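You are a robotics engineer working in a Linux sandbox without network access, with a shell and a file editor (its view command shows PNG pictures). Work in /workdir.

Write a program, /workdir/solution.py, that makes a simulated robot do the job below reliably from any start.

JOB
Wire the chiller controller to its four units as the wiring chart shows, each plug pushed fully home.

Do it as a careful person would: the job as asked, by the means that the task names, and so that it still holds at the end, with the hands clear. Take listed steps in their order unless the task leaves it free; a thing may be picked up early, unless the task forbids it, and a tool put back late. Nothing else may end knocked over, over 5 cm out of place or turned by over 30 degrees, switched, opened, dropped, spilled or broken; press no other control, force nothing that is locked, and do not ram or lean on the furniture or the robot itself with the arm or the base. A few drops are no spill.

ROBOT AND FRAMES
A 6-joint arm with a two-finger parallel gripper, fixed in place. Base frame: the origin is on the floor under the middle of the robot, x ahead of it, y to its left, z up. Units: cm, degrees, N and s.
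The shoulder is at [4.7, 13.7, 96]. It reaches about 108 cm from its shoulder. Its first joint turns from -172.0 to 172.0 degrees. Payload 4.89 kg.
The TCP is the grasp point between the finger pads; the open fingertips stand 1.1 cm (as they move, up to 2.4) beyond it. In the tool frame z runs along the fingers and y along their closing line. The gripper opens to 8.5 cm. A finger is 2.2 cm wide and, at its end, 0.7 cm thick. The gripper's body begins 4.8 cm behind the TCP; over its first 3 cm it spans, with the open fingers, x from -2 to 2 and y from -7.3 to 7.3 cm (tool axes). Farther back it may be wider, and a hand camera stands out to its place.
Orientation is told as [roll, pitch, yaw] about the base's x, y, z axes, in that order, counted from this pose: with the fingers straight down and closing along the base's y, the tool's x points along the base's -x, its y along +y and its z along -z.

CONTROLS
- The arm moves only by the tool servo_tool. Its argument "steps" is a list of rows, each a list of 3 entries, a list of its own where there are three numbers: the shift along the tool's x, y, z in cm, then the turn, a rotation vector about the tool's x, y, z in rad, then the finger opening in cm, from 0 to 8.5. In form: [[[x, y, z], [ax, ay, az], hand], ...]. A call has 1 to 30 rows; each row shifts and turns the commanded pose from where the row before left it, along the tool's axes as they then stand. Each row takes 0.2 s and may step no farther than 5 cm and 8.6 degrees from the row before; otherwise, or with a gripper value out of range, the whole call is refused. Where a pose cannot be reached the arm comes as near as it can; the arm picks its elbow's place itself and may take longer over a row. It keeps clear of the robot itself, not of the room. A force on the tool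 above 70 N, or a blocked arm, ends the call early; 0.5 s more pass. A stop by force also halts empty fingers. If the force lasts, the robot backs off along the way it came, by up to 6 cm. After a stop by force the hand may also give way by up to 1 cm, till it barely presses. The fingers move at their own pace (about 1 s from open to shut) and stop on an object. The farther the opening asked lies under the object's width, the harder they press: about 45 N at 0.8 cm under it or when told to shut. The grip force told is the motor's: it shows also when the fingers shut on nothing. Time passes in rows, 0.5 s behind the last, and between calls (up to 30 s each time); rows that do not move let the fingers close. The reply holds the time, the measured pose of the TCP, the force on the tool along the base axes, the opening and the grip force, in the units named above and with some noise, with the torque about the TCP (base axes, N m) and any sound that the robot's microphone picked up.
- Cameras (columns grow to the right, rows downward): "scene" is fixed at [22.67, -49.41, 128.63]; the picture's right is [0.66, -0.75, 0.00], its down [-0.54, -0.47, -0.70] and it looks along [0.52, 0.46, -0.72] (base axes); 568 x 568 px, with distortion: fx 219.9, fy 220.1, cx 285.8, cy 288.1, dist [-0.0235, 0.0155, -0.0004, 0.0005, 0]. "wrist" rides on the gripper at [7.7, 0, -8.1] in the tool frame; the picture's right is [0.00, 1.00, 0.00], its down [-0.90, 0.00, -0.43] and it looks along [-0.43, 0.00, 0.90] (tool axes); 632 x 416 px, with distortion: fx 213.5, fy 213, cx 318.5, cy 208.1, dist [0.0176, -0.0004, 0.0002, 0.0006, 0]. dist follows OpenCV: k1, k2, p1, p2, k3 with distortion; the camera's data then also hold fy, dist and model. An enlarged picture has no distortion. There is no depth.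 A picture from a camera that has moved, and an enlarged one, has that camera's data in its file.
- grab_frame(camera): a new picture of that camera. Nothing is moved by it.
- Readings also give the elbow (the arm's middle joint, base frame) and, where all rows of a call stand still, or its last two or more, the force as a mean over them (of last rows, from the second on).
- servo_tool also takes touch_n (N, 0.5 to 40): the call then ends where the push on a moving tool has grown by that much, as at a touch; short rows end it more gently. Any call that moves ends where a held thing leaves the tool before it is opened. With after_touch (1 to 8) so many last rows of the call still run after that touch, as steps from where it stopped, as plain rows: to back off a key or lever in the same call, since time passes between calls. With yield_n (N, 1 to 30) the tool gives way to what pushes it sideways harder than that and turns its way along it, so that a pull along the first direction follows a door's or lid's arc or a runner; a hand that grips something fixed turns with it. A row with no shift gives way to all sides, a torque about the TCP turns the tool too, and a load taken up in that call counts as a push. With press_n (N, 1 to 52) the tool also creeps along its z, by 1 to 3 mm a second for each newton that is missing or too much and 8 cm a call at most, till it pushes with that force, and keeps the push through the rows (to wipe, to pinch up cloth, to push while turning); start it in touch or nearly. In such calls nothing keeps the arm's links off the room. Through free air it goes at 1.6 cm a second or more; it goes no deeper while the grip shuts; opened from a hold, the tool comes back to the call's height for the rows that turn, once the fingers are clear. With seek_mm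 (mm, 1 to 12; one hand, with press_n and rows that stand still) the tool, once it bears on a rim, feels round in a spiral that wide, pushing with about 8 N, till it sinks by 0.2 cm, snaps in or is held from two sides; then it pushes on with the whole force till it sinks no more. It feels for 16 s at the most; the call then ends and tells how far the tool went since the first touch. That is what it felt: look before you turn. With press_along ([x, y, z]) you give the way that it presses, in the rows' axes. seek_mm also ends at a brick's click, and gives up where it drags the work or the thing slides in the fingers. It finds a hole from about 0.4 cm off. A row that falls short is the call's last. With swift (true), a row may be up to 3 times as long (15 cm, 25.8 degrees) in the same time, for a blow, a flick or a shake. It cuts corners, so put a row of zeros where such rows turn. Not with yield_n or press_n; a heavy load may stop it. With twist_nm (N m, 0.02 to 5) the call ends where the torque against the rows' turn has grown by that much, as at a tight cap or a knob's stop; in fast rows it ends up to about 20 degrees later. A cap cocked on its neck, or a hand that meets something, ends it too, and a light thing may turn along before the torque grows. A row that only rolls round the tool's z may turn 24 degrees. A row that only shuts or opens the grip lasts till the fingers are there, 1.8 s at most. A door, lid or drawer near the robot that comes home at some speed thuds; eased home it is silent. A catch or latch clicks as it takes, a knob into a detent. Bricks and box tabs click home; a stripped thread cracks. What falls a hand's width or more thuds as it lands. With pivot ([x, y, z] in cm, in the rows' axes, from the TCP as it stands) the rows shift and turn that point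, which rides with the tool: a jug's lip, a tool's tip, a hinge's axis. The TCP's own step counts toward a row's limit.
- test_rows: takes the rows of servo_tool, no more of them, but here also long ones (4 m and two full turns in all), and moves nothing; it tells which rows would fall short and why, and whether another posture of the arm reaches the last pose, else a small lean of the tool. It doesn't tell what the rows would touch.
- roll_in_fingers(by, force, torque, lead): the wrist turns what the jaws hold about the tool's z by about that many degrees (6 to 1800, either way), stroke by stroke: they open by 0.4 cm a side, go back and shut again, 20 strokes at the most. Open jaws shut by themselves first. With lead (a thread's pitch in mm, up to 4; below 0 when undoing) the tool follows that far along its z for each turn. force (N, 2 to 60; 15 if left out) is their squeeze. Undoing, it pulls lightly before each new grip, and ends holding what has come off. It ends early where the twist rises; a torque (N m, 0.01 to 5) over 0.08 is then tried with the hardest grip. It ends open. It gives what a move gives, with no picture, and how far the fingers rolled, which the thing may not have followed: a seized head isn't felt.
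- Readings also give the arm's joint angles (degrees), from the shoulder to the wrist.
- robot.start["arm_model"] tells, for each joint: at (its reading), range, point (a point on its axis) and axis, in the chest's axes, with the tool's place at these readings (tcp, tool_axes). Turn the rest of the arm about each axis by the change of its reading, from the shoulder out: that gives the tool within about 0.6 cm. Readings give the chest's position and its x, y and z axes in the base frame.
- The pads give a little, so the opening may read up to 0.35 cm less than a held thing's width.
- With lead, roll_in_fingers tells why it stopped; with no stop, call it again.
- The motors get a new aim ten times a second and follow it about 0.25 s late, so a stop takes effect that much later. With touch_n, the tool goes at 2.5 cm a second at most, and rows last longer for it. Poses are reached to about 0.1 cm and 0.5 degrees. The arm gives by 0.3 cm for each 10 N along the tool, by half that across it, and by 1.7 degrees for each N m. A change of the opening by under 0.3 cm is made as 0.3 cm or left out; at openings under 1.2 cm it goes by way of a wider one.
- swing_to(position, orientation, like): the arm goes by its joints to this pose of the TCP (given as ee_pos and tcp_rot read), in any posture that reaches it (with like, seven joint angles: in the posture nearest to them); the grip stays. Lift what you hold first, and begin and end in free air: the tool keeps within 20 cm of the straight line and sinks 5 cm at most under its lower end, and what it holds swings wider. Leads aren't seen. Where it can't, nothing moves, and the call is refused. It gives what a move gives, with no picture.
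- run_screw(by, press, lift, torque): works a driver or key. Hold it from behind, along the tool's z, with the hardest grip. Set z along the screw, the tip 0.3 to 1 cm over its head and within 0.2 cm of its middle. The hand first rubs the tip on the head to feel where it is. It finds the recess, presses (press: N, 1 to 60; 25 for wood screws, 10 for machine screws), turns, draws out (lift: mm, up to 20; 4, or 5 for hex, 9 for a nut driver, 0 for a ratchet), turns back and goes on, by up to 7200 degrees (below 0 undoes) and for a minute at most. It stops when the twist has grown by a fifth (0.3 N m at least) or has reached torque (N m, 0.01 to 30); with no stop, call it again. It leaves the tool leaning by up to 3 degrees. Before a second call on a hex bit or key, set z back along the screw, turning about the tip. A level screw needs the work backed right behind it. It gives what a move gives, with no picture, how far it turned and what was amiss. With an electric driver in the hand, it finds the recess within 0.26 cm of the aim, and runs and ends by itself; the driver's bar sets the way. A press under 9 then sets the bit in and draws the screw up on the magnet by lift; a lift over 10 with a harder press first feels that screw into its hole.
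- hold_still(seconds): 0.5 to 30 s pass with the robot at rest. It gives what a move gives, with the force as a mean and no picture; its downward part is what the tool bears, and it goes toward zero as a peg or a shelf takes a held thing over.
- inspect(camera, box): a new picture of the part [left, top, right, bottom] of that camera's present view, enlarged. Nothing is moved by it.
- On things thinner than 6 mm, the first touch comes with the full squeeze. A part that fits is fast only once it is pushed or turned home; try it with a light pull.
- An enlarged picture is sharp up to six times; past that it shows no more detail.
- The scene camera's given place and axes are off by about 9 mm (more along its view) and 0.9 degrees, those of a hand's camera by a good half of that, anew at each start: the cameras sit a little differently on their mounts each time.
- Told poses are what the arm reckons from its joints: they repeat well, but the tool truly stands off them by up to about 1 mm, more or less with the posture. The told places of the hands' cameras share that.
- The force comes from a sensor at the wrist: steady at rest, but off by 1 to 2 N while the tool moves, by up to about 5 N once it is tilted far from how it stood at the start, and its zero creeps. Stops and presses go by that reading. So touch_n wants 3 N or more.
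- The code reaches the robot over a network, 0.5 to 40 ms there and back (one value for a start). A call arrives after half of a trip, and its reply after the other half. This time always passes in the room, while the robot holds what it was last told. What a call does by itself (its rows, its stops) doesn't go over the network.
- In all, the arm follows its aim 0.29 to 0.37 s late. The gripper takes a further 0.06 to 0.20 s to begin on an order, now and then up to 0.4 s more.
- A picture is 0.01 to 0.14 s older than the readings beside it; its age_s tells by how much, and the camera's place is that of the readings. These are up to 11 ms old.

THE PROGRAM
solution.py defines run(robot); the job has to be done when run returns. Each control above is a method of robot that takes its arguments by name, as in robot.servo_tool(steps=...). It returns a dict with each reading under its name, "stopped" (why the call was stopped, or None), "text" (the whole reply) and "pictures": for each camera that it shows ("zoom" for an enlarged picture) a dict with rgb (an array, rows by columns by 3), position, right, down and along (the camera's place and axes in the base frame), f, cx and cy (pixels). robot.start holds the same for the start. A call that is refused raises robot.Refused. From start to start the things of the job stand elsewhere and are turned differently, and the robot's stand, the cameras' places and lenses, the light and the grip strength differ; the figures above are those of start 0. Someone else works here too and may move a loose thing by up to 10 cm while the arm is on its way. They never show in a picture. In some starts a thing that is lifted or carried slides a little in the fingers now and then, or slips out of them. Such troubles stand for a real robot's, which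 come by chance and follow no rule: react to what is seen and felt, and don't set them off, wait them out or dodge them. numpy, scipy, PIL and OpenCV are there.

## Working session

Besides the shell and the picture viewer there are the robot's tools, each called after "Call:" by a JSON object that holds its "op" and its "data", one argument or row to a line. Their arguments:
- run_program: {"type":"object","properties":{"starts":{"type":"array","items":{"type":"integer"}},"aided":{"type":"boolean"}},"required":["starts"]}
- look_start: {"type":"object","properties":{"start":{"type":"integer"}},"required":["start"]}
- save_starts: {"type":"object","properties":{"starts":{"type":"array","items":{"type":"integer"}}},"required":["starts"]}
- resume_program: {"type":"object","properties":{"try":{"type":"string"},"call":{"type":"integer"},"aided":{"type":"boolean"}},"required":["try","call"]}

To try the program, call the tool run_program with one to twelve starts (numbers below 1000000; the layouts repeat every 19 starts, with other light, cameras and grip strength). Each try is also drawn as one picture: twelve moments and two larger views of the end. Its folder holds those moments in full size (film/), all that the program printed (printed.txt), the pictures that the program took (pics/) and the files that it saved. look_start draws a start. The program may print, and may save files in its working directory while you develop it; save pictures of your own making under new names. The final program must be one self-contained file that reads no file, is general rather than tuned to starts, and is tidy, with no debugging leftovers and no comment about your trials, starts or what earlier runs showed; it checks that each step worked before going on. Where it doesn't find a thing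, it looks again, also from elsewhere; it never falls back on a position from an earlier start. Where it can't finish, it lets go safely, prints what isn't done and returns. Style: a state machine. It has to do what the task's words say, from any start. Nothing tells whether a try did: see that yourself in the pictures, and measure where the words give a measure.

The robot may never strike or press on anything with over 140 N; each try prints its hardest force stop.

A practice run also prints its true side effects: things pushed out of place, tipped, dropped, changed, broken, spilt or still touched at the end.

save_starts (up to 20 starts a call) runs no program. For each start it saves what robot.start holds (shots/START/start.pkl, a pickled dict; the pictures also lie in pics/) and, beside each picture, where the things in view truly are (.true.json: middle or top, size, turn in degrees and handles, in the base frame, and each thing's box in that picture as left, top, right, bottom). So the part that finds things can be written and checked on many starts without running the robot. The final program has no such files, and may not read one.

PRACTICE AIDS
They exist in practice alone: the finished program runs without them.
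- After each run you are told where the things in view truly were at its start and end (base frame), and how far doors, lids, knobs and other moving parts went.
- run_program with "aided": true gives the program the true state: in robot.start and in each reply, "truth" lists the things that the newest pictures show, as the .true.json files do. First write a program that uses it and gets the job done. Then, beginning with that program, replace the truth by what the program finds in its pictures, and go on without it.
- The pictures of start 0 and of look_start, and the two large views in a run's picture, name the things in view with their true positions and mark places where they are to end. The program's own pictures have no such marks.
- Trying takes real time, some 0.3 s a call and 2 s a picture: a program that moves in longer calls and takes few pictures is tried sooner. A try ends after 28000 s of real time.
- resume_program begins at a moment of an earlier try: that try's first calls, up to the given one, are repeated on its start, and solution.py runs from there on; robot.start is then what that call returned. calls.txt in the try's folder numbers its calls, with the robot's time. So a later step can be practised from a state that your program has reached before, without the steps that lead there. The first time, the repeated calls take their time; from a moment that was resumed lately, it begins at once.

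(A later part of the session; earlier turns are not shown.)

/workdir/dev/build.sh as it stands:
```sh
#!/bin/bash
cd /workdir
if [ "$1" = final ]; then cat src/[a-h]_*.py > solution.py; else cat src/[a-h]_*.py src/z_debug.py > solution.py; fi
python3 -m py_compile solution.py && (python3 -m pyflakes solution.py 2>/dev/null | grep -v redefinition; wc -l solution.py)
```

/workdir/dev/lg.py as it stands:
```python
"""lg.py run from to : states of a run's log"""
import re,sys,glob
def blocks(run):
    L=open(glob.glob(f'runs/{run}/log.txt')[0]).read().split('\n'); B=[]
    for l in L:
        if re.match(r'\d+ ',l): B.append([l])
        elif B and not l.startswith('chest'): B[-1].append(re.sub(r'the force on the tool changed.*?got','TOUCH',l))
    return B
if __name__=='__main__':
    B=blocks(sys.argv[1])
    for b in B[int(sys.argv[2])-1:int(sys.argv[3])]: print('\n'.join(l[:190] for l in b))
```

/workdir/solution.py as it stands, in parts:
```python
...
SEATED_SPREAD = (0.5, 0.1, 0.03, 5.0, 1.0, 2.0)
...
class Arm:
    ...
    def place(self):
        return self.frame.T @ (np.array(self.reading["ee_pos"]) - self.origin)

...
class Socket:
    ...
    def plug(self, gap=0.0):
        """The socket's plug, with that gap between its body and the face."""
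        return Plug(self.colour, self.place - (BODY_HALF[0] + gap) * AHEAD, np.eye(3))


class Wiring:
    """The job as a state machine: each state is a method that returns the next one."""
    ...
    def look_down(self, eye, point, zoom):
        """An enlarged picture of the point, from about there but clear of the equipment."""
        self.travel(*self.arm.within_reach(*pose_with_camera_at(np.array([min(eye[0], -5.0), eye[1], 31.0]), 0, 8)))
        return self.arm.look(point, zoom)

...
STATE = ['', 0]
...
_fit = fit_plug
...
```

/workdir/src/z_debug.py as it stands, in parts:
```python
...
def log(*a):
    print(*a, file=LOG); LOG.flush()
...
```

```bash
cd /workdir && dev/build.sh final && cp solution.py dev/final_candidate_2.py && awk 'length>120' solution.py; grep -n "open(\|pickle\|truth\|print(\|import " solution.py; diff dev/final_candidate_1.py solution.py; python3 dev/cyc.py -o 031_start213; md5sum solution.py
```

```text
1631 solution.py
13:import itertools
14:from collections import Counter
15:from contextlib import suppress
16:from functools import cache, cached_property
18:import cv2
19:import numpy as np
20:from scipy.optimize import least_squares, linear_sum_assignment
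21:from scipy.spatial.transform import Rotation
1034:            print("Stopped:", trouble)
1624:            print("Not done: none of the leads is wired")
1627:                print("Not done:", socket, "isn't fully home" if socket.filled else "isn't in")
26a27,29
> FOLDED_LENGTH = 36.0
> SHOULDER_ROOM = 25.0
> STAND_FRONT = 15.0
45a49
> NEAREST_LAYING = 45.0
244,245c248,254
<     def wrist_at(self, place, axes):
<         return place - WRIST_LENGTH * axes[:, 2] - self.base
---
>     def shift_into_reach(self, place, axes):
>         """The level shift that leaves the wrist ahead of the stand, and neither too near nor too far for the arm."""
>         x, y, z = self.frame @ (place - WRIST_LENGTH * axes[:, 2] - self.base)
>         limits = np.sqrt(np.maximum(np.square([FOLDED_LENGTH, ARM_LENGTH]) - z ** 2, SHOULDER_ROOM ** 2))
>         ahead = np.array([max(x, STAND_FRONT), y, 0.0])
>         radius = np.linalg.norm(ahead)
>         return self.frame.T @ (ahead * (np.clip(radius, *limits) / radius) - [x, y, 0.0])
248,250c257,258
<         """How far the pose is beyond the arm's reach."""
<         wrist = self.wrist_at(place, axes)
<         return np.hypot(*wrist[:2]) - np.sqrt(ARM_LENGTH ** 2 - wrist[2] ** 2)
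---
>         """How far the pose is out of reach."""
>         return np.linalg.norm(self.shift_into_reach(place, axes))
253,254c261
<         """The pose, drawn towards the robot as far as is needed to reach it."""
<         return place - heading_to(bearing(self.wrist_at(place, axes))) * max(self.excess(place, axes), 0), axes
---
>         return place + self.shift_into_reach(place, axes), axes
273c280
<         """Go through the poses in straight lines. False if the move was stopped."""
---
>         """Go through the poses in straight lines, as far as the arm reaches. False if the move was stopped."""
281c288
<             if self.reading["stopped"]:
---
>             if self.reading["stopped"] or "out of reach" in self.reading["text"]:
283,284c290,291
<                 return False
<         return True
---
>                 break
>         return not self.reading["stopped"]
911c918
<         """How far the places are outside the area for laying plugs, or beyond that radius from the robot."""
---
>         """How far the places are outside the area for laying plugs, too near to the robot or beyond that radius."""
914c921,922
<         return outside + np.maximum(np.linalg.norm((places - self.base)[..., :2], axis=-1) - radius, 0)
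---
>         distance = np.linalg.norm((places - self.base)[..., :2], axis=-1)
>         return outside + np.abs(distance - np.clip(distance, NEAREST_LAYING, radius))
1432c1440
<         if self.arm.follow(poses, step=1.0, turn=4.0, touch_n=SNAG_FORCE):
---
>         if self.arm.follow(poses, step=1.0, turn=4.0, touch_n=SNAG_FORCE) and self.arm.is_at(*poses[-1], 1.5):
1438c1446
<         self.setback("the leads keep snagging", 15)
---
>         self.setback("the plugs can't be carried to their places", 15)
1456c1464,1465
<         As hanging goes from 1 to 0, the plug comes to be level, at that yaw and right over the point."""
---
>         As hanging goes from 1 to 0, the plug comes to be level, at that yaw and right over the point.
>         Near the robot the nose is raised less, to leave room for the wrist."""
1459c1468,1470
<         return self.arm.within_reach(*self.pose_for(Plug(self.held.colour, place, turned(yaw, hanging * HOIST_PITCH))))
---
>         poses = [self.pose_for(Plug(self.held.colour, place, turned(yaw, pitch)))
>                  for pitch in np.linspace(hanging * HOIST_PITCH, 0, 10)]
>         return self.arm.within_reach(*min(poses, key=lambda pose: self.arm.excess(*pose)))
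1498a1510
>         """Lower the held plug, and let go once it is down."""
1500d1511
<         self.shifts[self.held.colour] += 1
1503,1506c1514,1520
<             if arm.move(np.append(arm.goal[:2], place[2]), axes, step=0.5, touch_n=4) or arm.place[2] < place[2] + 3:
<                 break
<         self.let_go(2.8)
<         return self.rise
---
>             arm.move(np.append(arm.goal[:2], place[2]), axes, step=0.5, touch_n=4)
>             if arm.place[2] < place[2] + 3:
>                 self.shifts[self.held.colour] += 1
>                 self.let_go(2.8)
>                 return self.rise
>         self.setback("the plugs can't be put down", 8)
>         return self.give_up_plug
1599c1613
<         with suppress(self.robot.Refused):
---
>         with suppress(Trouble, self.robot.Refused):
== 031_start213 16 cycles
   5 b(-4.7,-2.2|11,-0)>aside{-7,28 -29,36 -7,44} !the plugs can't be put dow GIVE_UP_PLUG !the plugs can't be put dow GIVE_UP_PLUG
   36 g(-8.0,-23.7|-55,1)>S-30 w1.67 aim[0.62 [0.1, 0.03, -0.06] [-0.2, 1.2, -0.7]]
   86 y(-6.2,-8.2|-17,0)>S-18 g20/0/0.55/3.2 pick_up:TOUCH !the fingers don't get to a
   91 y(-6.2,-8.2|-19,0)>S-18 g10/0/0.08/2.2 PINCH PULL_OUT
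7ce1e99e830c5d61bf99e54c3c5beb14  solution.py
```

Call:
{"op": "run_program", "data": {
  "starts": [7600,7601,7602,7603,7604,7605,7606,7607,7608,7609]
}}

```text
start 7600: the program ran to its end; ended at 1110 s after 467 calls; force stops 0; side effects: none; picture: runs/032_start7600/film.png
truly, at the start (base frame, cm): red lead middle [27.8, -38.6, 74.3]; red plug middle [40.5, -42.1, 74.8], turned -119.0 degrees; red plug middle [37.6, -47.4, 74.8], turned -119.0 degrees; blue lead middle [41.8, -26.9, 74.3]; blue plug middle [54.0, -31.5, 74.8], turned -124.0 degrees; blue plug middle [50.7, -36.5, 74.8], turned -124.0 degrees; yellow lead middle [65.1, -4.3, 74.3]; yellow plug middle [73.7, -14.1, 74.8], turned -152.0 degrees; yellow plug middle [68.4, -17.0, 74.8], turned -152.0 degrees; green lead middle [54.2, -14.8, 74.3]; green plug middle [63.9, -23.6, 74.8], turned -145.0 degrees; green plug middle [58.9, -27.0, 74.8], turned -145.0 degrees
truly, at the end (base frame, cm): red lead middle [56.2, -21.4, 75.1]; red plug middle [72.8, -20.5, 77.0], turned -134.0 degrees; red plug middle [55.4, -37.9, 77.0], turned -135.0 degrees; blue lead middle [63.8, -14.5, 75.6]; blue plug middle [81.3, -12.0, 77.1], turned -135.0 degrees; blue plug middle [61.6, -31.6, 77.0], turned -135.0 degrees; yellow lead middle [48.0, -29.3, 76.3]; yellow plug middle [47.3, -45.9, 77.0], turned 45.0 degrees; yellow plug middle [64.7, -28.5, 77.0], turned 137.0 degrees; green lead middle [41.4, -37.8, 75.9]; green plug middle [38.9, -54.4, 77.0], turned 130.0 degrees; green plug middle [58.5, -34.8, 77.0], turned -134.0 degrees; wiring chart middle [78.3, -48.7, 87.3], turned -132.0 degrees; cracked impeller middle [115.7, -6.8, 75.4], turned -135.0 degrees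; scrap tray middle [105.4, 15.5, 75.5], turned -135.0 degrees

start 7601: the program ran to its end; ended at 1187 s after 486 calls; force stops 0; side effects: none; picture: runs/032_start7601/film.png
truly, at the start (base frame, cm): red lead middle [48.7, -38.1, 74.3]; red plug middle [54.1, -50.1, 74.8], turned -169.0 degrees; red plug middle [48.2, -51.2, 74.8], turned -169.0 degrees; blue lead middle [58.6, -27.6, 74.5]; blue plug middle [66.5, -38.0, 74.8], turned -157.0 degrees; blue plug middle [60.9, -40.4, 74.8], turned -151.0 degrees; yellow lead middle [72.6, -20.1, 74.3]; yellow plug middle [85.7, -20.8, 74.8], turned -106.0 degrees; yellow plug middle [84.0, -26.6, 74.8], turned -106.0 degrees; green lead middle [58.8, -25.4, 74.5]; green plug middle [71.9, -24.8, 74.8], turned -101.0 degrees; green plug middle [70.7, -30.6, 74.9], turned -100.0 degrees
truly, at the end (base frame, cm): red lead middle [70.3, -21.4, 75.1]; red plug middle [86.9, -20.5, 77.0], turned -135.0 degrees; red plug middle [69.6, -37.9, 77.0], turned -136.0 degrees; blue lead middle [78.7, -14.4, 76.1]; blue plug middle [75.8, -31.6, 77.0], turned -136.0 degrees; blue plug middle [95.4, -12.0, 77.0], turned 66.0 degrees; yellow lead middle [62.1, -29.9, 76.7]; yellow plug middle [61.5, -45.9, 77.0], turned 45.0 degrees; yellow plug middle [78.9, -28.6, 77.0], turned -135.0 degrees; green lead middle [57.4, -39.4, 75.9]; green plug middle [53.0, -54.4, 77.0], turned 45.0 degrees; green plug middle [72.7, -34.7, 77.0], turned -135.0 degrees; cracked impeller middle [129.9, -6.8, 75.4], turned -135.0 degrees

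start 7602: the program ran to its end; ended at 1042 s after 443 calls; force stops 0; side effects: none; picture: runs/032_start7602/film.png
truly, at the start (base frame, cm): red lead middle [40.7, -28.9, 74.3]; red plug middle [45.1, -41.3, 74.8], turned -173.0 degrees; red plug middle [39.2, -41.9, 74.8], turned -174.0 degrees; blue lead middle [44.2, -42.2, 74.3]; blue plug middle [57.3, -42.3, 74.8], turned -105.0 degrees; blue plug middle [55.7, -48.0, 74.8], turned -105.0 degrees; yellow lead middle [66.9, -12.3, 74.3]; yellow plug middle [79.9, -12.8, 74.8], turned -105.0 degrees; yellow plug middle [78.3, -18.6, 74.8], turned -105.0 degrees; green lead middle [58.7, -28.0, 74.3]; green plug middle [68.6, -36.6, 74.8], turned -144.0 degrees; green plug middle [63.7, -40.1, 74.8], turned -144.0 degrees
truly, at the end (base frame, cm): red lead middle [63.2, -28.4, 75.3]; red plug middle [79.9, -27.6, 77.0], turned -135.0 degrees; red plug middle [62.5, -44.9, 77.0], turned -135.0 degrees; blue lead middle [71.0, -21.5, 75.5]; blue plug middle [88.4, -19.1, 77.0], turned -135.0 degrees; blue plug middle [68.7, -38.7, 77.0], turned -136.0 degrees; yellow lead middle [55.5, -37.3, 76.2]; yellow plug middle [71.8, -35.6, 77.0], turned -135.0 degrees; green lead middle [50.2, -46.1, 75.5]; green plug middle [65.6, -41.8, 77.0], turned -134.0 degrees; cracked impeller middle [122.8, -13.8, 75.4], turned -135.0 degrees; wiring chart middle [81.6, -61.1, 87.3], turned -128.0 degrees; scrap tray middle [112.5, 8.4, 75.5], turned -135.0 degrees

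start 7603: the program ran to its end; ended at 1106 s after 465 calls; force stops 0; side effects: none; picture: runs/032_start7603/film.png
truly, at the start (base frame, cm): red lead middle [38.2, -45.8, 74.3]; red plug middle [51.2, -46.6, 74.8], turned -107.0 degrees; red plug middle [49.5, -52.3, 74.8], turned -107.0 degrees; blue lead middle [66.0, -21.4, 74.6]; blue plug middle [74.5, -31.8, 74.9], turned -149.0 degrees; blue plug middle [68.7, -33.8, 74.8], turned -150.0 degrees; yellow lead middle [74.8, -7.8, 74.3]; yellow plug middle [87.3, -11.7, 74.8], turned -120.0 degrees; yellow plug middle [84.3, -16.9, 74.8], turned -120.0 degrees; green lead middle [68.9, -19.7, 74.4]; green plug middle [81.5, -22.9, 74.8], turned -122.0 degrees; green plug middle [78.9, -28.1, 74.8], turned -118.0 degrees
truly, at the end (base frame, cm): red lead middle [73.7, -24.9, 75.6]; red plug middle [90.5, -24.0, 77.0], turned -135.0 degrees; red plug middle [73.1, -41.4, 77.0], turned -136.0 degrees; blue lead middle [81.6, -18.0, 76.1]; blue plug middle [79.3, -35.2, 77.0], turned -155.0 degrees; blue plug middle [99.0, -15.6, 77.0], turned 45.0 degrees; yellow lead middle [66.0, -33.4, 75.7]; yellow plug middle [65.0, -49.5, 77.0], turned -165.0 degrees; yellow plug middle [82.4, -32.1, 77.0], turned -134.0 degrees; green lead middle [59.5, -41.0, 76.6]; green plug middle [76.2, -38.3, 77.0], turned 46.0 degrees; wiring chart middle [95.4, -52.9, 87.3], turned -138.0 degrees

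start 7604: the program ran to its end; ended at 1069 s after 443 calls; force stops 0; side effects: none; picture: runs/032_start7604/film.png
truly, at the start (base frame, cm): red lead middle [42.7, -27.2, 74.3]; red plug middle [49.0, -38.7, 74.8], turned -164.0 degrees; red plug middle [43.2, -40.3, 74.8], turned -164.0 degrees; blue lead middle [54.5, -24.2, 74.3]; blue plug middle [66.7, -29.0, 74.8], turned -125.0 degrees; blue plug middle [63.3, -33.9, 74.8], turned -125.0 degrees; yellow lead middle [65.0, -0.2, 74.3]; yellow plug middle [77.6, -3.6, 74.8], turned -118.0 degrees; yellow plug middle [74.8, -8.9, 74.8], turned -118.0 degrees; green lead middle [69.2, -11.4, 74.3]; green plug middle [79.9, -19.5, 74.8], turned -149.0 degrees; green plug middle [74.7, -22.7, 74.8], turned -149.0 degrees
truly, at the end (base frame, cm): red lead middle [68.5, -19.4, 75.2]; red plug middle [66.0, -34.3, 77.0], turned -135.0 degrees; red plug middle [83.4, -17.0, 77.0], turned -134.0 degrees; blue lead middle [74.5, -10.9, 75.4]; blue plug middle [91.9, -8.5, 77.0], turned -135.0 degrees; blue plug middle [72.3, -28.1, 77.0], turned -136.0 degrees; yellow lead middle [58.8, -25.8, 75.3]; yellow plug middle [75.3, -25.0, 77.0], turned -134.0 degrees; yellow plug middle [58.0, -42.4, 77.0], turned -135.0 degrees; green lead middle [52.2, -34.4, 76.1]; green plug middle [49.5, -50.9, 77.0], turned 21.0 degrees; green plug middle [69.1, -31.2, 77.0], turned -134.0 degrees; wiring chart middle [87.1, -46.9, 87.3], turned -143.0 degrees; cracked impeller middle [126.3, -3.2, 75.4], turned -135.0 degrees; scrap tray middle [116.0, 19.0, 75.5], turned -135.0 degrees

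start 7605: the program ran to its end; ended at 1053 s after 447 calls; force stops 0; side effects: none; picture: runs/032_start7605/film.png
truly, at the start (base frame, cm): red lead middle [29.2, -44.0, 74.3]; red plug middle [38.7, -53.1, 74.8], turned -147.0 degrees; red plug middle [33.6, -56.3, 74.8], turned -147.0 degrees; blue lead middle [36.0, -34.6, 74.3]; blue plug middle [48.8, -37.3, 74.8], turned -115.0 degrees; blue plug middle [46.3, -42.7, 74.8], turned -115.0 degrees; yellow lead middle [64.3, -17.8, 74.3]; yellow plug middle [77.4, -18.5, 74.8], turned -106.0 degrees; yellow plug middle [75.7, -24.3, 74.8], turned -106.0 degrees; green lead middle [52.4, -20.5, 74.3]; green plug middle [64.3, -25.8, 74.8], turned -127.0 degrees; green plug middle [60.7, -30.5, 74.8], turned -127.0 degrees
truly, at the end (base frame, cm): red lead middle [57.0, -28.5, 76.0]; red plug middle [55.4, -44.9, 77.0], turned -135.0 degrees; red plug middle [72.8, -27.6, 77.0], turned 9.0 degrees; blue lead middle [64.0, -21.5, 75.4]; blue plug middle [81.3, -19.1, 77.0], turned -135.0 degrees; blue plug middle [61.6, -38.7, 77.0], turned -135.0 degrees; yellow lead middle [48.2, -36.4, 75.3]; yellow plug middle [64.7, -35.6, 77.0], turned -135.0 degrees; yellow plug middle [47.3, -53.0, 77.0], turned -135.0 degrees; green lead middle [41.5, -44.8, 76.1]; green plug middle [38.9, -61.5, 77.0], turned -83.0 degrees; green plug middle [58.5, -41.8, 77.0], turned -134.0 degrees; cracked impeller middle [115.7, -13.8, 75.4], turned -135.0 degrees; scrap tray middle [105.4, 8.4, 75.5], turned -135.0 degrees

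start 7606: the program ran to its end; ended at 1052 s after 444 calls; force stops 0; side effects: none; picture: runs/032_start7606/film.png
truly, at the start (base frame, cm): red lead middle [33.7, -53.1, 74.3]; red plug middle [43.0, -62.4, 74.8], turned -148.0 degrees; red plug middle [37.8, -65.5, 74.8], turned -148.0 degrees; blue lead middle [46.3, -44.6, 74.3]; blue plug middle [57.3, -51.7, 74.8], turned -136.0 degrees; blue plug middle [53.0, -55.9, 74.8], turned -136.0 degrees; yellow lead middle [64.2, -22.1, 74.5]; yellow plug middle [77.1, -23.8, 74.8], turned -111.0 degrees; yellow plug middle [75.3, -29.4, 74.9], turned -113.0 degrees; green lead middle [69.4, -25.0, 74.3]; green plug middle [74.4, -37.1, 74.8], turned -172.0 degrees; green plug middle [68.4, -37.9, 74.8], turned -170.0 degrees
truly, at the end (base frame, cm): red lead middle [63.4, -35.4, 75.2]; red plug middle [62.5, -52.0, 77.0], turned -135.0 degrees; blue lead middle [71.0, -28.5, 75.4]; blue plug middle [68.7, -45.8, 77.0], turned -136.0 degrees; yellow lead middle [57.0, -45.1, 75.9]; yellow plug middle [54.4, -60.1, 77.0], turned -135.0 degrees; yellow plug middle [71.8, -42.7, 77.0], turned 45.0 degrees; green lead middle [48.5, -51.9, 76.1]; green plug middle [45.9, -68.6, 77.0], turned -100.0 degrees; green plug middle [65.6, -48.9, 77.0], turned -134.0 degrees; wiring chart middle [81.1, -71.2, 87.3], turned -135.0 degrees

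start 7607: the program ran to its end; ended at 1203 s after 476 calls; force stops 0; side effects: none; picture: runs/032_start7607/film.png
truly, at the start (base frame, cm): red lead middle [34.6, -38.0, 74.3]; red plug middle [46.0, -44.5, 74.8], turned -133.0 degrees; red plug middle [41.9, -48.9, 74.8], turned -133.0 degrees; blue lead middle [55.9, -24.5, 74.4]; blue plug middle [64.2, -34.2, 74.8], turned -159.0 degrees; blue plug middle [58.6, -36.3, 74.8], turned -159.0 degrees; yellow lead middle [75.9, 0.1, 74.3]; yellow plug middle [88.0, -4.9, 74.8], turned -126.0 degrees; yellow plug middle [84.5, -9.8, 74.8], turned -126.0 degrees; green lead middle [49.0, -18.2, 74.3]; green plug middle [61.8, -20.6, 74.8], turned -114.0 degrees; green plug middle [59.4, -26.1, 74.8], turned -114.0 degrees
truly, at the end (base frame, cm): red lead middle [64.9, -22.9, 75.2]; red plug middle [62.4, -37.8, 76.9], turned -135.0 degrees; red plug middle [79.9, -20.5, 77.0], turned -134.0 degrees; blue lead middle [71.2, -14.5, 75.3]; blue plug middle [88.4, -12.0, 77.0], turned -135.0 degrees; blue plug middle [68.7, -31.6, 77.0], turned -136.0 degrees; yellow lead middle [55.2, -29.3, 75.8]; yellow plug middle [71.8, -28.6, 77.0], turned -134.0 degrees; yellow plug middle [54.4, -45.9, 77.0], turned -135.0 degrees; green lead middle [48.9, -38.0, 75.9]; green plug middle [65.6, -34.8, 77.0], turned 46.0 degrees; green plug middle [45.9, -54.4, 77.0], turned -31.0 degrees; wiring chart middle [84.8, -51.2, 87.3], turned -139.0 degrees; cracked impeller middle [122.8, -6.8, 75.4], turned -135.0 degrees; scrap tray middle [112.5, 15.5, 75.5], turned -135.0 degrees

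start 7608: the program ran to its end; ended at 1106 s after 463 calls; force stops 0; side effects: none; picture: runs/032_start7608/film.png
truly, at the start (base frame, cm): red lead middle [31.7, -44.6, 74.3]; red plug middle [43.6, -50.2, 74.8], turned -129.0 degrees; red plug middle [39.8, -54.9, 74.8], turned -129.0 degrees; blue lead middle [53.5, -29.9, 74.3]; blue plug middle [63.4, -38.4, 74.8], turned -144.0 degrees; blue plug middle [58.6, -41.9, 74.8], turned -144.0 degrees; yellow lead middle [68.7, -11.7, 74.3]; yellow plug middle [77.6, -21.3, 74.8], turned -150.0 degrees; yellow plug middle [72.4, -24.3, 74.8], turned -150.0 degrees; green lead middle [64.4, -30.0, 74.3]; green plug middle [75.6, -36.6, 74.8], turned -134.0 degrees; green plug middle [71.4, -40.9, 74.8], turned -134.0 degrees
truly, at the end (base frame, cm): red lead middle [66.8, -31.8, 75.6]; red plug middle [66.0, -48.5, 77.0], turned -135.0 degrees; blue lead middle [74.6, -25.2, 75.2]; blue plug middle [72.2, -42.2, 77.0], turned -169.0 degrees; yellow lead middle [59.0, -41.1, 75.8]; yellow plug middle [58.0, -56.5, 77.0], turned 165.0 degrees; yellow plug middle [75.3, -39.2, 77.0], turned -134.0 degrees; green lead middle [52.1, -48.2, 76.3]; green plug middle [49.4, -65.0, 76.9], turned 151.0 degrees; green plug middle [69.1, -45.4, 77.0], turned -135.0 degrees; wiring chart middle [85.0, -65.0, 87.3], turned -141.0 degrees

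start 7609: the program ran to its end; ended at 1141 s after 468 calls; force stops 0; side effects: none; picture: runs/032_start7609/film.png
truly, at the start (base frame, cm): red lead middle [30.5, -47.0, 74.3]; red plug middle [42.8, -51.4, 74.8], turned -123.0 degrees; red plug middle [39.6, -56.5, 74.8], turned -123.0 degrees; blue lead middle [48.7, -23.3, 74.3]; blue plug middle [58.8, -31.6, 74.8], turned -143.0 degrees; blue plug middle [54.0, -35.2, 74.8], turned -143.0 degrees; yellow lead middle [79.8, -13.1, 74.3]; yellow plug middle [85.9, -24.7, 74.8], turned -166.0 degrees; yellow plug middle [80.0, -26.2, 74.8], turned -166.0 degrees; green lead middle [69.3, -20.9, 74.3]; green plug middle [76.5, -31.8, 74.8], turned -160.0 degrees; green plug middle [70.9, -33.9, 74.8], turned -160.0 degrees
truly, at the end (base frame, cm): red lead middle [63.2, -28.4, 75.3]; red plug middle [79.9, -27.6, 77.0], turned -135.0 degrees; red plug middle [62.5, -44.9, 77.0], turned -136.0 degrees; blue lead middle [71.5, -21.7, 76.3]; blue plug middle [68.7, -38.7, 77.0], turned -135.0 degrees; blue plug middle [88.4, -19.1, 77.0], turned 37.0 degrees; yellow lead middle [54.9, -36.7, 76.1]; yellow plug middle [71.8, -35.6, 77.0], turned -119.0 degrees; yellow plug middle [54.4, -53.0, 77.0], turned -135.0 degrees; green lead middle [48.8, -44.8, 76.0]; green plug middle [65.6, -41.9, 77.0], turned 45.0 degrees; cracked impeller middle [122.8, -13.9, 75.4], turned -135.0 degrees; wiring chart middle [81.9, -58.6, 87.3], turned -140.0 degrees; scrap tray middle [112.5, 8.4, 75.5], turned -135.0 degrees
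```

```bash
cd /workdir; md5sum solution.py dev/final_candidate_2.py; cat dev/ends.py; python3 dev/ends.py '032_*'; wc -c runs/032_*/printed.txt; sed -i 's/final_candidate_1/final_candidate_2/' dev/final_gaps.py; timeout 500 python3 dev/final_gaps.py '032_*'
```

```text
7ce1e99e830c5d61bf99e54c3c5beb14  solution.py
7ce1e99e830c5d61bf99e54c3c5beb14  dev/final_candidate_2.py
import sys,glob,cv2,numpy as np
rows=[]
for r in sorted(glob.glob('runs/'+sys.argv[1])):
    f=sorted(glob.glob(r+'/pics/*zoom*.png'),key=lambda p:int(p.split('/')[-1].split('_')[0]))[-8:]
    ims=[]
    for p in f:
        im=cv2.imread(p); h,w=im.shape[:2]
        ims.append(cv2.resize(im[h//2-int(.36*h):h//2+int(.36*h),w//2-int(.40*h):w//2+int(.40*h)],(180,162),interpolation=cv2.INTER_AREA))
    row=np.hstack(ims); cv2.putText(row,r[-4:],(2,14),0,.5,(0,0,0),2); rows.append(row)
cv2.imwrite('/tmp/ends.png',np.vstack(rows))
0 runs/032_start7600/printed.txt
0 runs/032_start7601/printed.txt
0 runs/032_start7602/printed.txt
0 runs/032_start7603/printed.txt
0 runs/032_start7604/printed.txt
0 runs/032_start7605/printed.txt
0 runs/032_start7606/printed.txt
0 runs/032_start7607/printed.txt
0 runs/032_start7608/printed.txt
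0 runs/032_start7609/printed.txt
0 total
032_start7600 mm over flush: -0.1 -0.2 -0.1 +0.1 -0.0 +0.1 +0.1 -0.3
032_start7601 mm over flush: -0.1 +0.1 -0.1 +0.0 +0.1 -0.1 -0.1 +0.0
032_start7602 mm over flush: +0.0 -0.0 +0.0 -0.0 -0.1 -0.1 +0.3 -0.1
032_start7603 mm over flush: +0.2 +0.1 +0.0 +0.0 -0.4 -0.0 -0.0 +0.0
032_start7604 mm over flush: +0.2 -0.0 +0.1 +0.3 -0.1 -0.0 +0.0 -0.0
032_start7605 mm over flush: -0.1 +0.0 -0.0 -0.0 -0.0 +0.2 +0.0 +0.1
032_start7606 mm over flush: +0.0 +0.1 -0.0 -0.1 -0.0 -0.1 -0.1 -0.0
032_start7607 mm over flush: +0.1 -0.1 +0.1 +0.9 -0.0 -0.1 -0.0 -0.0
032_start7608 mm over flush: -0.1 +0.0 +0.1 -0.0 +0.1 +0.1 +0.1 +0.5
032_start7609 mm over flush: +0.3 +0.0 +0.1 +0.1 +0.0 -0.1 -0.0 -0.0
```

View /tmp/ends.png

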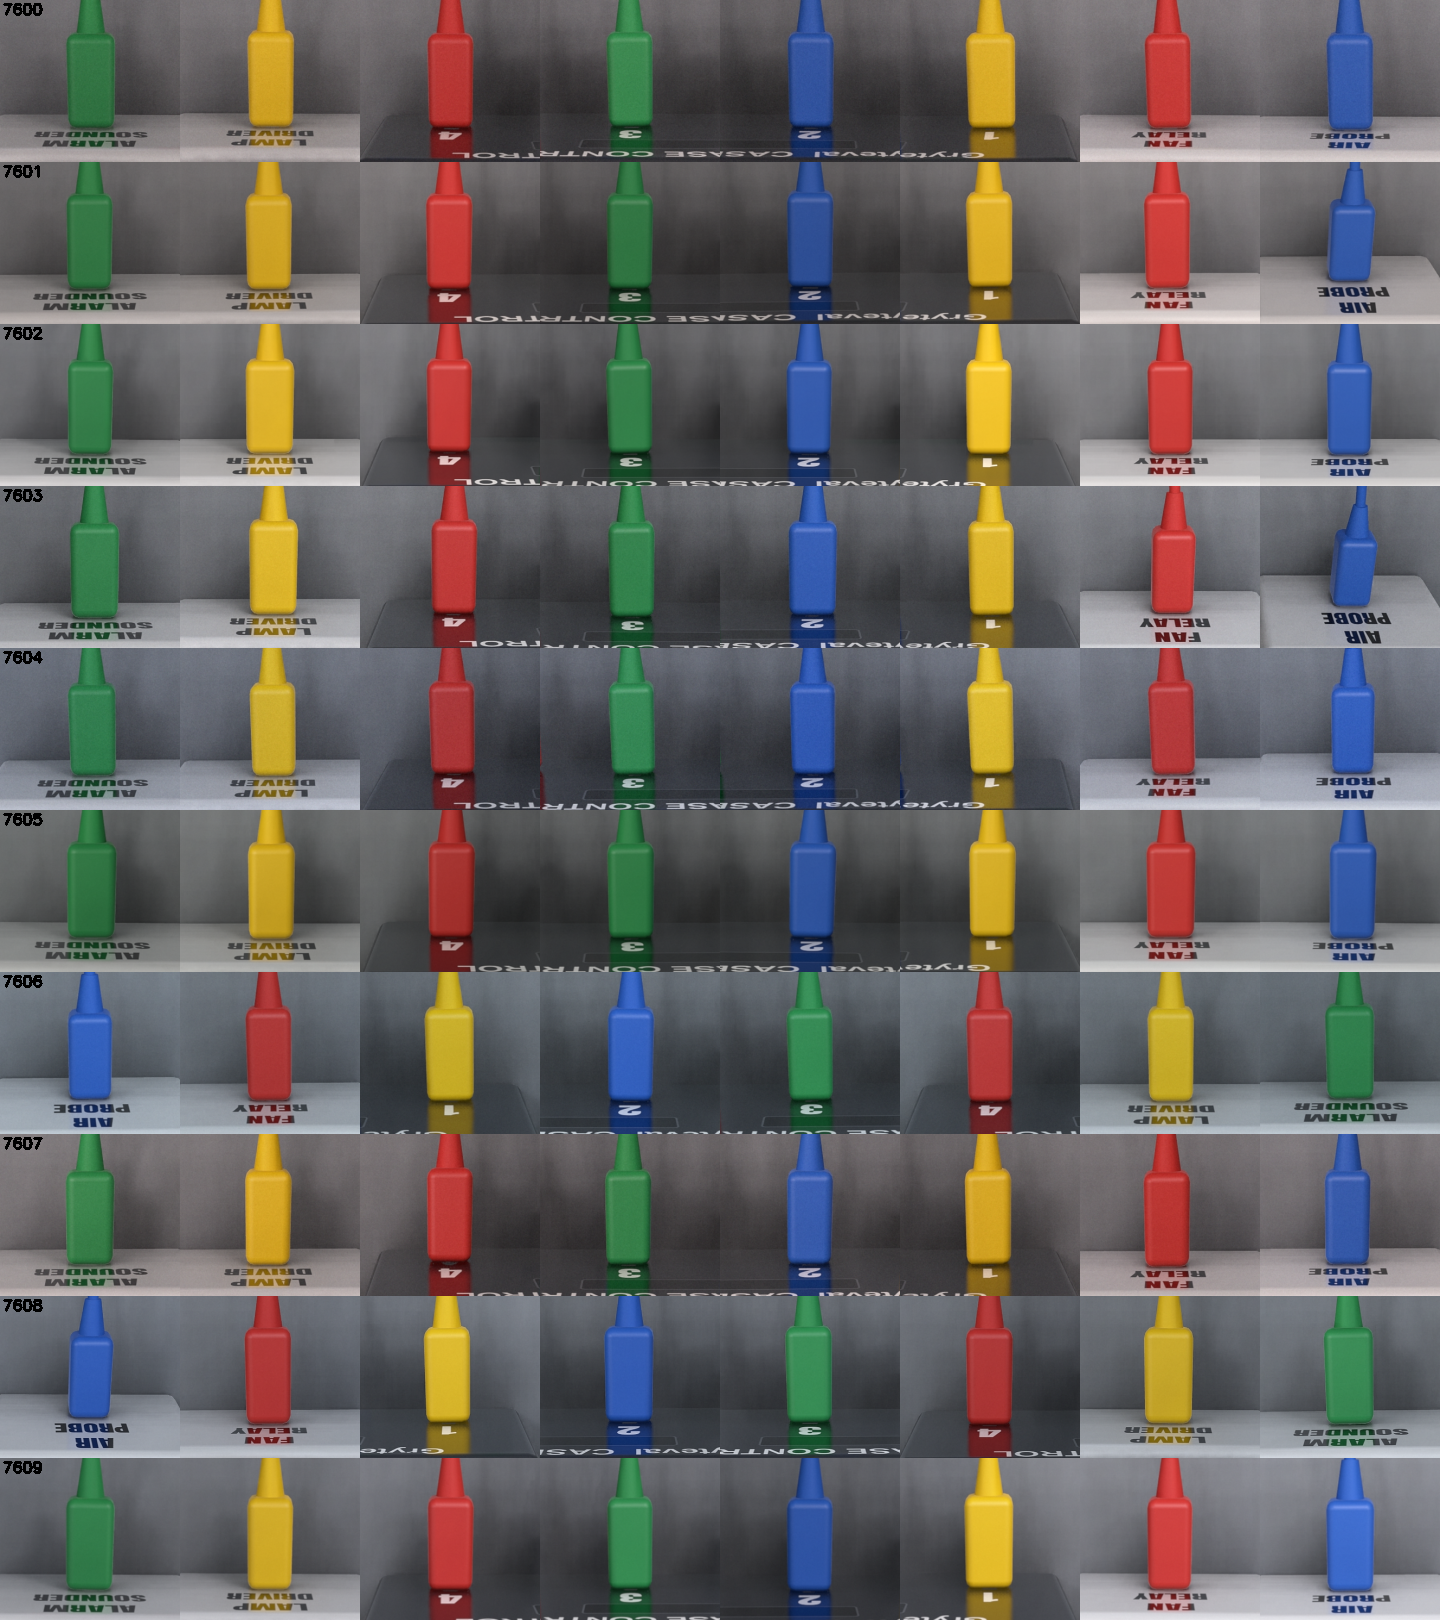

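```bash
cd /workdir && python3 - <<'E'
import re,glob
# push logs of the red plug at port 4
for run in ('030_start186','031_start213','031_start209','027_start163','030_start176'):
    L=open(f'runs/{run}/log.txt').read().split('\n')
    idx=[i for i,l in enumerate(L) if l.startswith('   -> r') and re.search(r'\[\s*-?0\.\d*\s+-6\.6',l)]
    print('==',run, open(f'runs/{run}/printed.txt').read().split('\n')[-4:-2])
    i=idx[-1]
    j=next(k for k in range(i,len(L)) if ' aim call' in L[k]); e=next(k for k in range(j,len(L)) if ' rise call' in L[k])
    print('\n'.join(x[:150] for x in L[j:e]))
E
```

```text
== 030_start186 ['CHECK -0.03/1.0 -0.03/0.9 -0.06/1.0 -0.03/1.0 -0.05/1.0 -0.03/1.0 -0.01/1.0 -0.04/0.9', 'PUSH 10 18 20 21 27 20 12 25']
83 aim call 325 t 951.6
   fit r(-4.5,-6.7,2.77|0,0) conf 0.99 d [ 0.05 -0.12 -0.04] [-0.6 -0.   0.4] err [ 0.07 -0.12 -0.12] yaw 0 tilt 90
   socket seen [ 0.   -0.    0.02]
84 enter call 326 t 951.6
      gap 1.41 F [-0.05  0.97 -0.38] yz [ 0.   -0.09] w 1.6 
      gap 0.84 F [-0.56  0.4   0.37] yz [-0.01 -0.05] w 1.6 
85 push_home call 328 t 955.8
      gap 0.72 F [-2.99  2.01  1.21] yz [-0.01 -0.03] w 1.6 
      gap 0.63 F [-5.87  1.91  1.46] yz [ 0.03 -0.02] w 1.6 
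      gap 0.57 F [-8.53  0.96  2.42] yz [ 0.03 -0.02] w 1.6 
      gap 0.45 F [-11.79   0.4    1.78] yz [ 0.01 -0.02] w 1.6 
      gap 0.40 F [-15.39   0.04   1.84] yz [ 0.01 -0.02] w 1.6 
      gap 0.32 F [-20.33   0.12   2.43] yz [ 0.01 -0.03] w 1.6 
   ! 335 None snap [-11.9, 11.5, 1.4]
      gap -0.01 F [-17.53  -0.34   1.34] yz [ 0.01 -0.02] w 1.6 
      gap -0.13 F [-17.34  -0.82   0.06] yz [ 0.03 -0.04] w 1.6 
      gap -0.12 F [-22.44   0.17   2.16] yz [ 0.02 -0.04] w 1.6 
      gap -0.12 F [-30.47  -0.86   1.45] yz [ 0.03 -0.04] w 1.6 
      gap -0.12 F [-4.37  0.55 -2.89] yz [ 0.03 -0.03] w 1.6 
      gap -0.12 F [-2.03 -0.73 -3.83] yz [ 0.04 -0.04] w 1.6 
86 release call 340 t 974.4
== 031_start213 ['CHECK 0.07/0.9 0.07/1.0 -0.06/0.9 0.03/1.0 0.02/1.0 0.03/1.0 0.05/1.0 0.06/1.0', 'PUSH 14 15 10 18 11 20 14 20']
60 aim call 237 t 686.6
   fit r(-4.3,-6.4,2.80|0,2) conf 0.91 d [ 0.07  0.03 -0.02] [-0.4 -1.6  0.3] err [-0.09  0.05 -0.03] yaw -1 tilt 91
   socket seen [-0.   -0.01 -0.03]
61 enter call 238 t 686.6
      gap 1.45 F [1.   0.81 0.15] yz [-0.03 -0.06] w 1.6 
      gap 0.83 F [ 0.08  0.18 -0.21] yz [ 0.01 -0.01] w 1.6 
62 push_home call 240 t 690.5
      gap 0.70 F [-2.09  0.49  0.16] yz [-0.   -0.01] w 1.6 
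      gap 0.55 F [-3.83  0.49  0.79] yz [ 0.   -0.01] w 1.6 
      gap 0.46 F [-6.14 -0.06  0.94] yz [ 0.02 -0.06] w 1.6 
      gap 0.38 F [-10.05  -0.14   1.55] yz [ 0.   -0.02] w 1.6 
   ! 245 None snap [-4.9, 5.8, 0.9]
      gap 0.11 F [-8.05  0.32  1.04] yz [ 0.03 -0.02] w 1.6 
      gap -0.03 F [-8.46  0.75 -0.37] yz [ 0.02 -0.02] w 1.6 
      gap -0.04 F [-14.93  -1.72   2.53] yz [ 0.02 -0.02] w 1.6 
      gap -0.04 F [-19.74   0.04   1.56] yz [ 0.01 -0.03] w 1.6 
      gap -0.03 F [-26.21   0.     3.08] yz [ 0.01 -0.03] w 1.6 
      gap -0.04 F [-5.82  0.68 -1.29] yz [ 0.01 -0.02] w 1.6 
      gap -0.03 F [-3.19 -0.2  -1.44] yz [ 0.02 -0.02] w 1.6 
63 release call 251 t 706.8
== 031_start209 ['CHECK 0.04/0.7 0.02/1.0 -0.05/1.0 -0.02/1.0 0.00/1.0 -0.02/1.0 0.03/1.0 0.01/1.0', 'PUSH 12 21 20 23 16 25 24 13']
81 aim call 319 t 856.4
   fit r(-4.8,-6.6,2.87|-1,-0) conf 0.78 d [ 0.07  0.08 -0.03] [-0.   0.2 -0.1] err [0.06 0.1  0.07] yaw -0 tilt 90
   socket seen [-0.   -0.02  0.01]
82 enter call 320 t 856.4
      gap 1.45 F [-0.81  0.66  0.52] yz [ 0.06 -0.02] w 1.6 
      gap 0.81 F [-2.24 -0.54 -0.79] yz [-0.01 -0.03] w 1.6 
83 push_home call 322 t 860.5
      gap 0.70 F [-4.98 -0.81  0.59] yz [-0.01 -0.03] w 1.6 
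      gap 0.62 F [-7.29 -0.19  0.97] yz [-0.04 -0.03] w 1.6 
      gap 0.48 F [-8.74 -0.9   1.35] yz [-0.01 -0.01] w 1.6 
      gap 0.43 F [-12.36  -0.29   0.45] yz [-0.01 -0.01] w 1.6 
      gap 0.35 F [-15.79  -1.12   0.63] yz [-0.02 -0.04] w 1.6 
   ! 328 None snap [-8.2, 8.7, 0.8]
      gap -0.01 F [-11.9    0.2    0.75] yz [-0.   -0.04] w 1.6 
      gap -0.09 F [-15.06   1.03  -0.3 ] yz [-0.02 -0.03] w 1.6 
      gap -0.09 F [-22.4   -0.23   0.67] yz [-0.03 -0.04] w 1.6 
      gap -0.08 F [-28.9   -0.41   2.01] yz [-0.03 -0.04] w 1.6 
      gap -0.09 F [-3.94  0.88 -2.66] yz [-0.02 -0.03] w 1.6 
      gap -0.09 F [-1.47  0.47 -2.98] yz [-0.03 -0.03] w 1.6 
84 release call 333 t 876.3
== 027_start163 ['CHECK 0.01/1.0 0.05/1.0 -0.06/1.0 -0.01/1.0 -0.05/0.7 -0.08/1.0 -0.01/1.0 -0.01/1.0', 'PUSH 12 13 16 19 26 22 11 14']
27 aim call 126 t 361.1
   fit r(-4.5,-6.5,3.03|0,6) conf 0.83 d [-0.07 -0.01 -0.02] [-0.2 -6.5 -0.1] err [0.01 0.   0.14] yaw -0 tilt 100
   socket seen [0.   0.03 0.07]
28 enter call 127 t 361.1
      gap 1.42 F [0.1  0.59 0.75] yz [ 0.04 -0.01] w 1.61 
      gap 0.83 F [-1.27  1.26  0.18] yz [ 0.04 -0.07] w 1.61 
29 push_home call 129 t 365.4
      gap 0.71 F [-3.78  0.29 -1.25] yz [ 0.02 -0.07] w 1.61 
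      gap 0.50 F [-6.76  0.66  0.47] yz [ 0.04 -0.09] w 1.61 
      gap 0.43 F [-9.61  0.63  1.43] yz [ 0.04 -0.08] w 1.61 
      gap 0.39 F [-12.11  -1.05   0.37] yz [ 0.03 -0.06] w 1.61 
      gap 0.11 F [-10.43  -0.11   0.02] yz [ 0.04 -0.05] w 1.61 
   ! 135 None snap [-9.7, 9.2, 2.9]
      gap -0.01 F [-13.28  -0.26   2.6 ] yz [ 0.03 -0.06] w 1.61 
      gap -0.03 F [-19.04   0.07   1.87] yz [ 0.03 -0.07] w 1.61 
      gap -0.02 F [-23.03  -1.31   2.48] yz [ 0.03 -0.08] w 1.61 
      gap -0.04 F [-28.66  -2.1    3.92] yz [ 0.03 -0.08] w 1.61 
      gap -0.01 F [-6.53  2.4  -1.36] yz [ 0.03 -0.06] w 1.61 
      gap -0.02 F [-2.51  2.02 -3.66] yz [ 0.03 -0.05] w 1.61 
30 release call 140 t 382.2
== 030_start176 ['CHECK 0.03/0.8 0.05/1.0 0.02/1.0 0.01/1.0 0.02/1.0 -0.01/1.0 0.04/0.7 0.07/1.0', 'PUSH 24 21 22 24 22 22 13 17']
48 aim call 207 t 550.5
   fit r(-4.0,-6.5,3.09|-0,0) conf 0.81 d [ 0.   -0.12  0.02] [ 0.   0.2 -0.1] err [ 0.15 -0.1   0.02] yaw -0 tilt 90
   socket seen [0. 0. 0.]
49 enter call 208 t 550.5
      gap 1.47 F [-0.77 -0.42  0.61] yz [-0.03  0.02] w 1.59 
      gap 0.80 F [-1.73  0.09 -0.51] yz [-0.04 -0.  ] w 1.59 
50 push_home call 210 t 554.3
      gap 0.68 F [-5.44 -0.96  1.01] yz [-0.05 -0.03] w 1.59 
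      gap 0.59 F [-8.26 -0.52  1.45] yz [-0.04 -0.02] w 1.59 
      gap 0.45 F [-10.85  -1.59   1.6 ] yz [-0.04 -0.03] w 1.59 
      gap 0.38 F [-14.38  -0.37   2.05] yz [-0.04 -0.02] w 1.59 
      gap 0.34 F [-18.58  -0.46   0.81] yz [-0.05 -0.02] w 1.59 
      gap 0.29 F [-21.54   0.22   0.89] yz [-0.05 -0.01] w 1.59 
   ! 217 None snap [-12.8, 10.9, 0.2]
      gap -0.10 F [-16.26  -1.19   0.04] yz [-0.03 -0.06] w 1.59 
      gap -0.10 F [-23.41   0.07   1.34] yz [-0.02 -0.06] w 1.59 
      gap -0.10 F [-30.68  -0.62   2.36] yz [-0.03 -0.06] w 1.59 
      gap -0.11 F [-4.45  0.17 -2.63] yz [-0.03 -0.05] w 1.59 
      gap -0.11 F [-0.65  2.16 -3.06] yz [-0.03 -0.05] w 1.59 
51 release call 221 t 570.8
```

```bash
cd /workdir && timeout 550 python3 dev/final_gaps.py '030_*'; cat runs/030_*/printed.txt | grep CHECK
```

```text
030_start171 mm over flush: +0.2 -0.0 -0.0 -0.0 -0.1 +0.1 -0.0 +0.0
030_start174 mm over flush: +0.1 -0.0 -0.1 -0.0 -0.0 -0.0 +0.1 +0.1
030_start176 mm over flush: +0.1 -0.1 -0.1 +0.0 -0.0 +0.1 -0.0 +0.0
030_start177 mm over flush: -0.1 -0.1 -0.1 +0.1 +0.0 +0.2 -0.0 +0.0
030_start182 mm over flush: -0.0 +0.1 +0.1 +0.0 -0.1 +0.1 +0.1 +0.1
030_start184 mm over flush: +0.0 -0.1 +0.1 +0.0 -0.3 -0.0 +0.2 +0.1
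030_start186 mm over flush: +0.0 -0.0 +0.1 +0.3 +0.0 +0.2 +0.1 +0.1
030_start190 mm over flush: +0.1 +0.1 -0.1 +0.1 +0.1 -0.1 +0.0 -0.3
CHECK -0.01/0.7 -0.00/1.0 0.01/1.0 0.02/1.0 0.01/1.0 -0.04/0.7 0.01/1.0 0.01/1.0
CHECK 0.05/0.7 0.06/1.0 0.02/1.0 0.02/1.0 0.02/1.0 0.01/1.0 0.01/1.0 0.03/1.0
CHECK 0.03/0.8 0.05/1.0 0.02/1.0 0.01/1.0 0.02/1.0 -0.01/1.0 0.04/0.7 0.07/1.0
CHECK 0.03/1.0 0.01/0.7 0.01/1.0 0.02/1.0 0.01/1.0 0.01/1.0 0.04/1.0 0.00/1.0
CHECK 0.03/1.0 -0.00/1.0 -0.04/1.0 -0.01/1.0 -0.03/0.8 -0.01/1.0 -0.02/0.7 -0.04/1.0
CHECK 0.02/1.0 0.03/0.7 0.04/0.7 0.01/0.8 0.03/1.0 0.02/1.0 0.07/1.0 0.04/1.0
CHECK -0.03/1.0 -0.03/0.9 -0.06/1.0 -0.03/1.0 -0.05/1.0 -0.03/1.0 -0.01/1.0 -0.04/0.9
CHECK 0.01/1.0 -0.02/1.0 0.00/1.0 0.00/1.0 -0.00/1.0 -0.00/0.7 0.00/1.0 -0.01/1.0
```

```bash
cd /workdir && cat > dev/watch_a.py <<'E'


_rise = Wiring.rise
def rise(self):
    nxt = _rise(self)
    s = self.sockets[3]
    if s.filled:
        STATE[0] = 'study'
        home = s.plug(); view = self.look_down(home.place, home.place, 6)
        p, c = _fit([view], home, SEATED_SPREAD)
        T = self.robot.truth; T = T['things'] if isinstance(T, dict) else T
        a = self.arm
        t = min((t for t in T if t['name'] == 'red plug'), key=lambda t: np.linalg.norm(a.frame.T @ (np.array(t['centre']) - a.origin) - home.place))
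        log('   WATCH gap %.3f y %.3f yaw %.1f' % (home.place[0] - p.place[0], p.place[1] - home.place[1], p.yaw), t['centre'], t['yaw'], t['tilt'], t.get('foot_top_z'))
    return nxt
Wiring.rise = rise
E
dev/build.sh && cat dev/watch_a.py >> solution.py
```

```text
1724 solution.py
```

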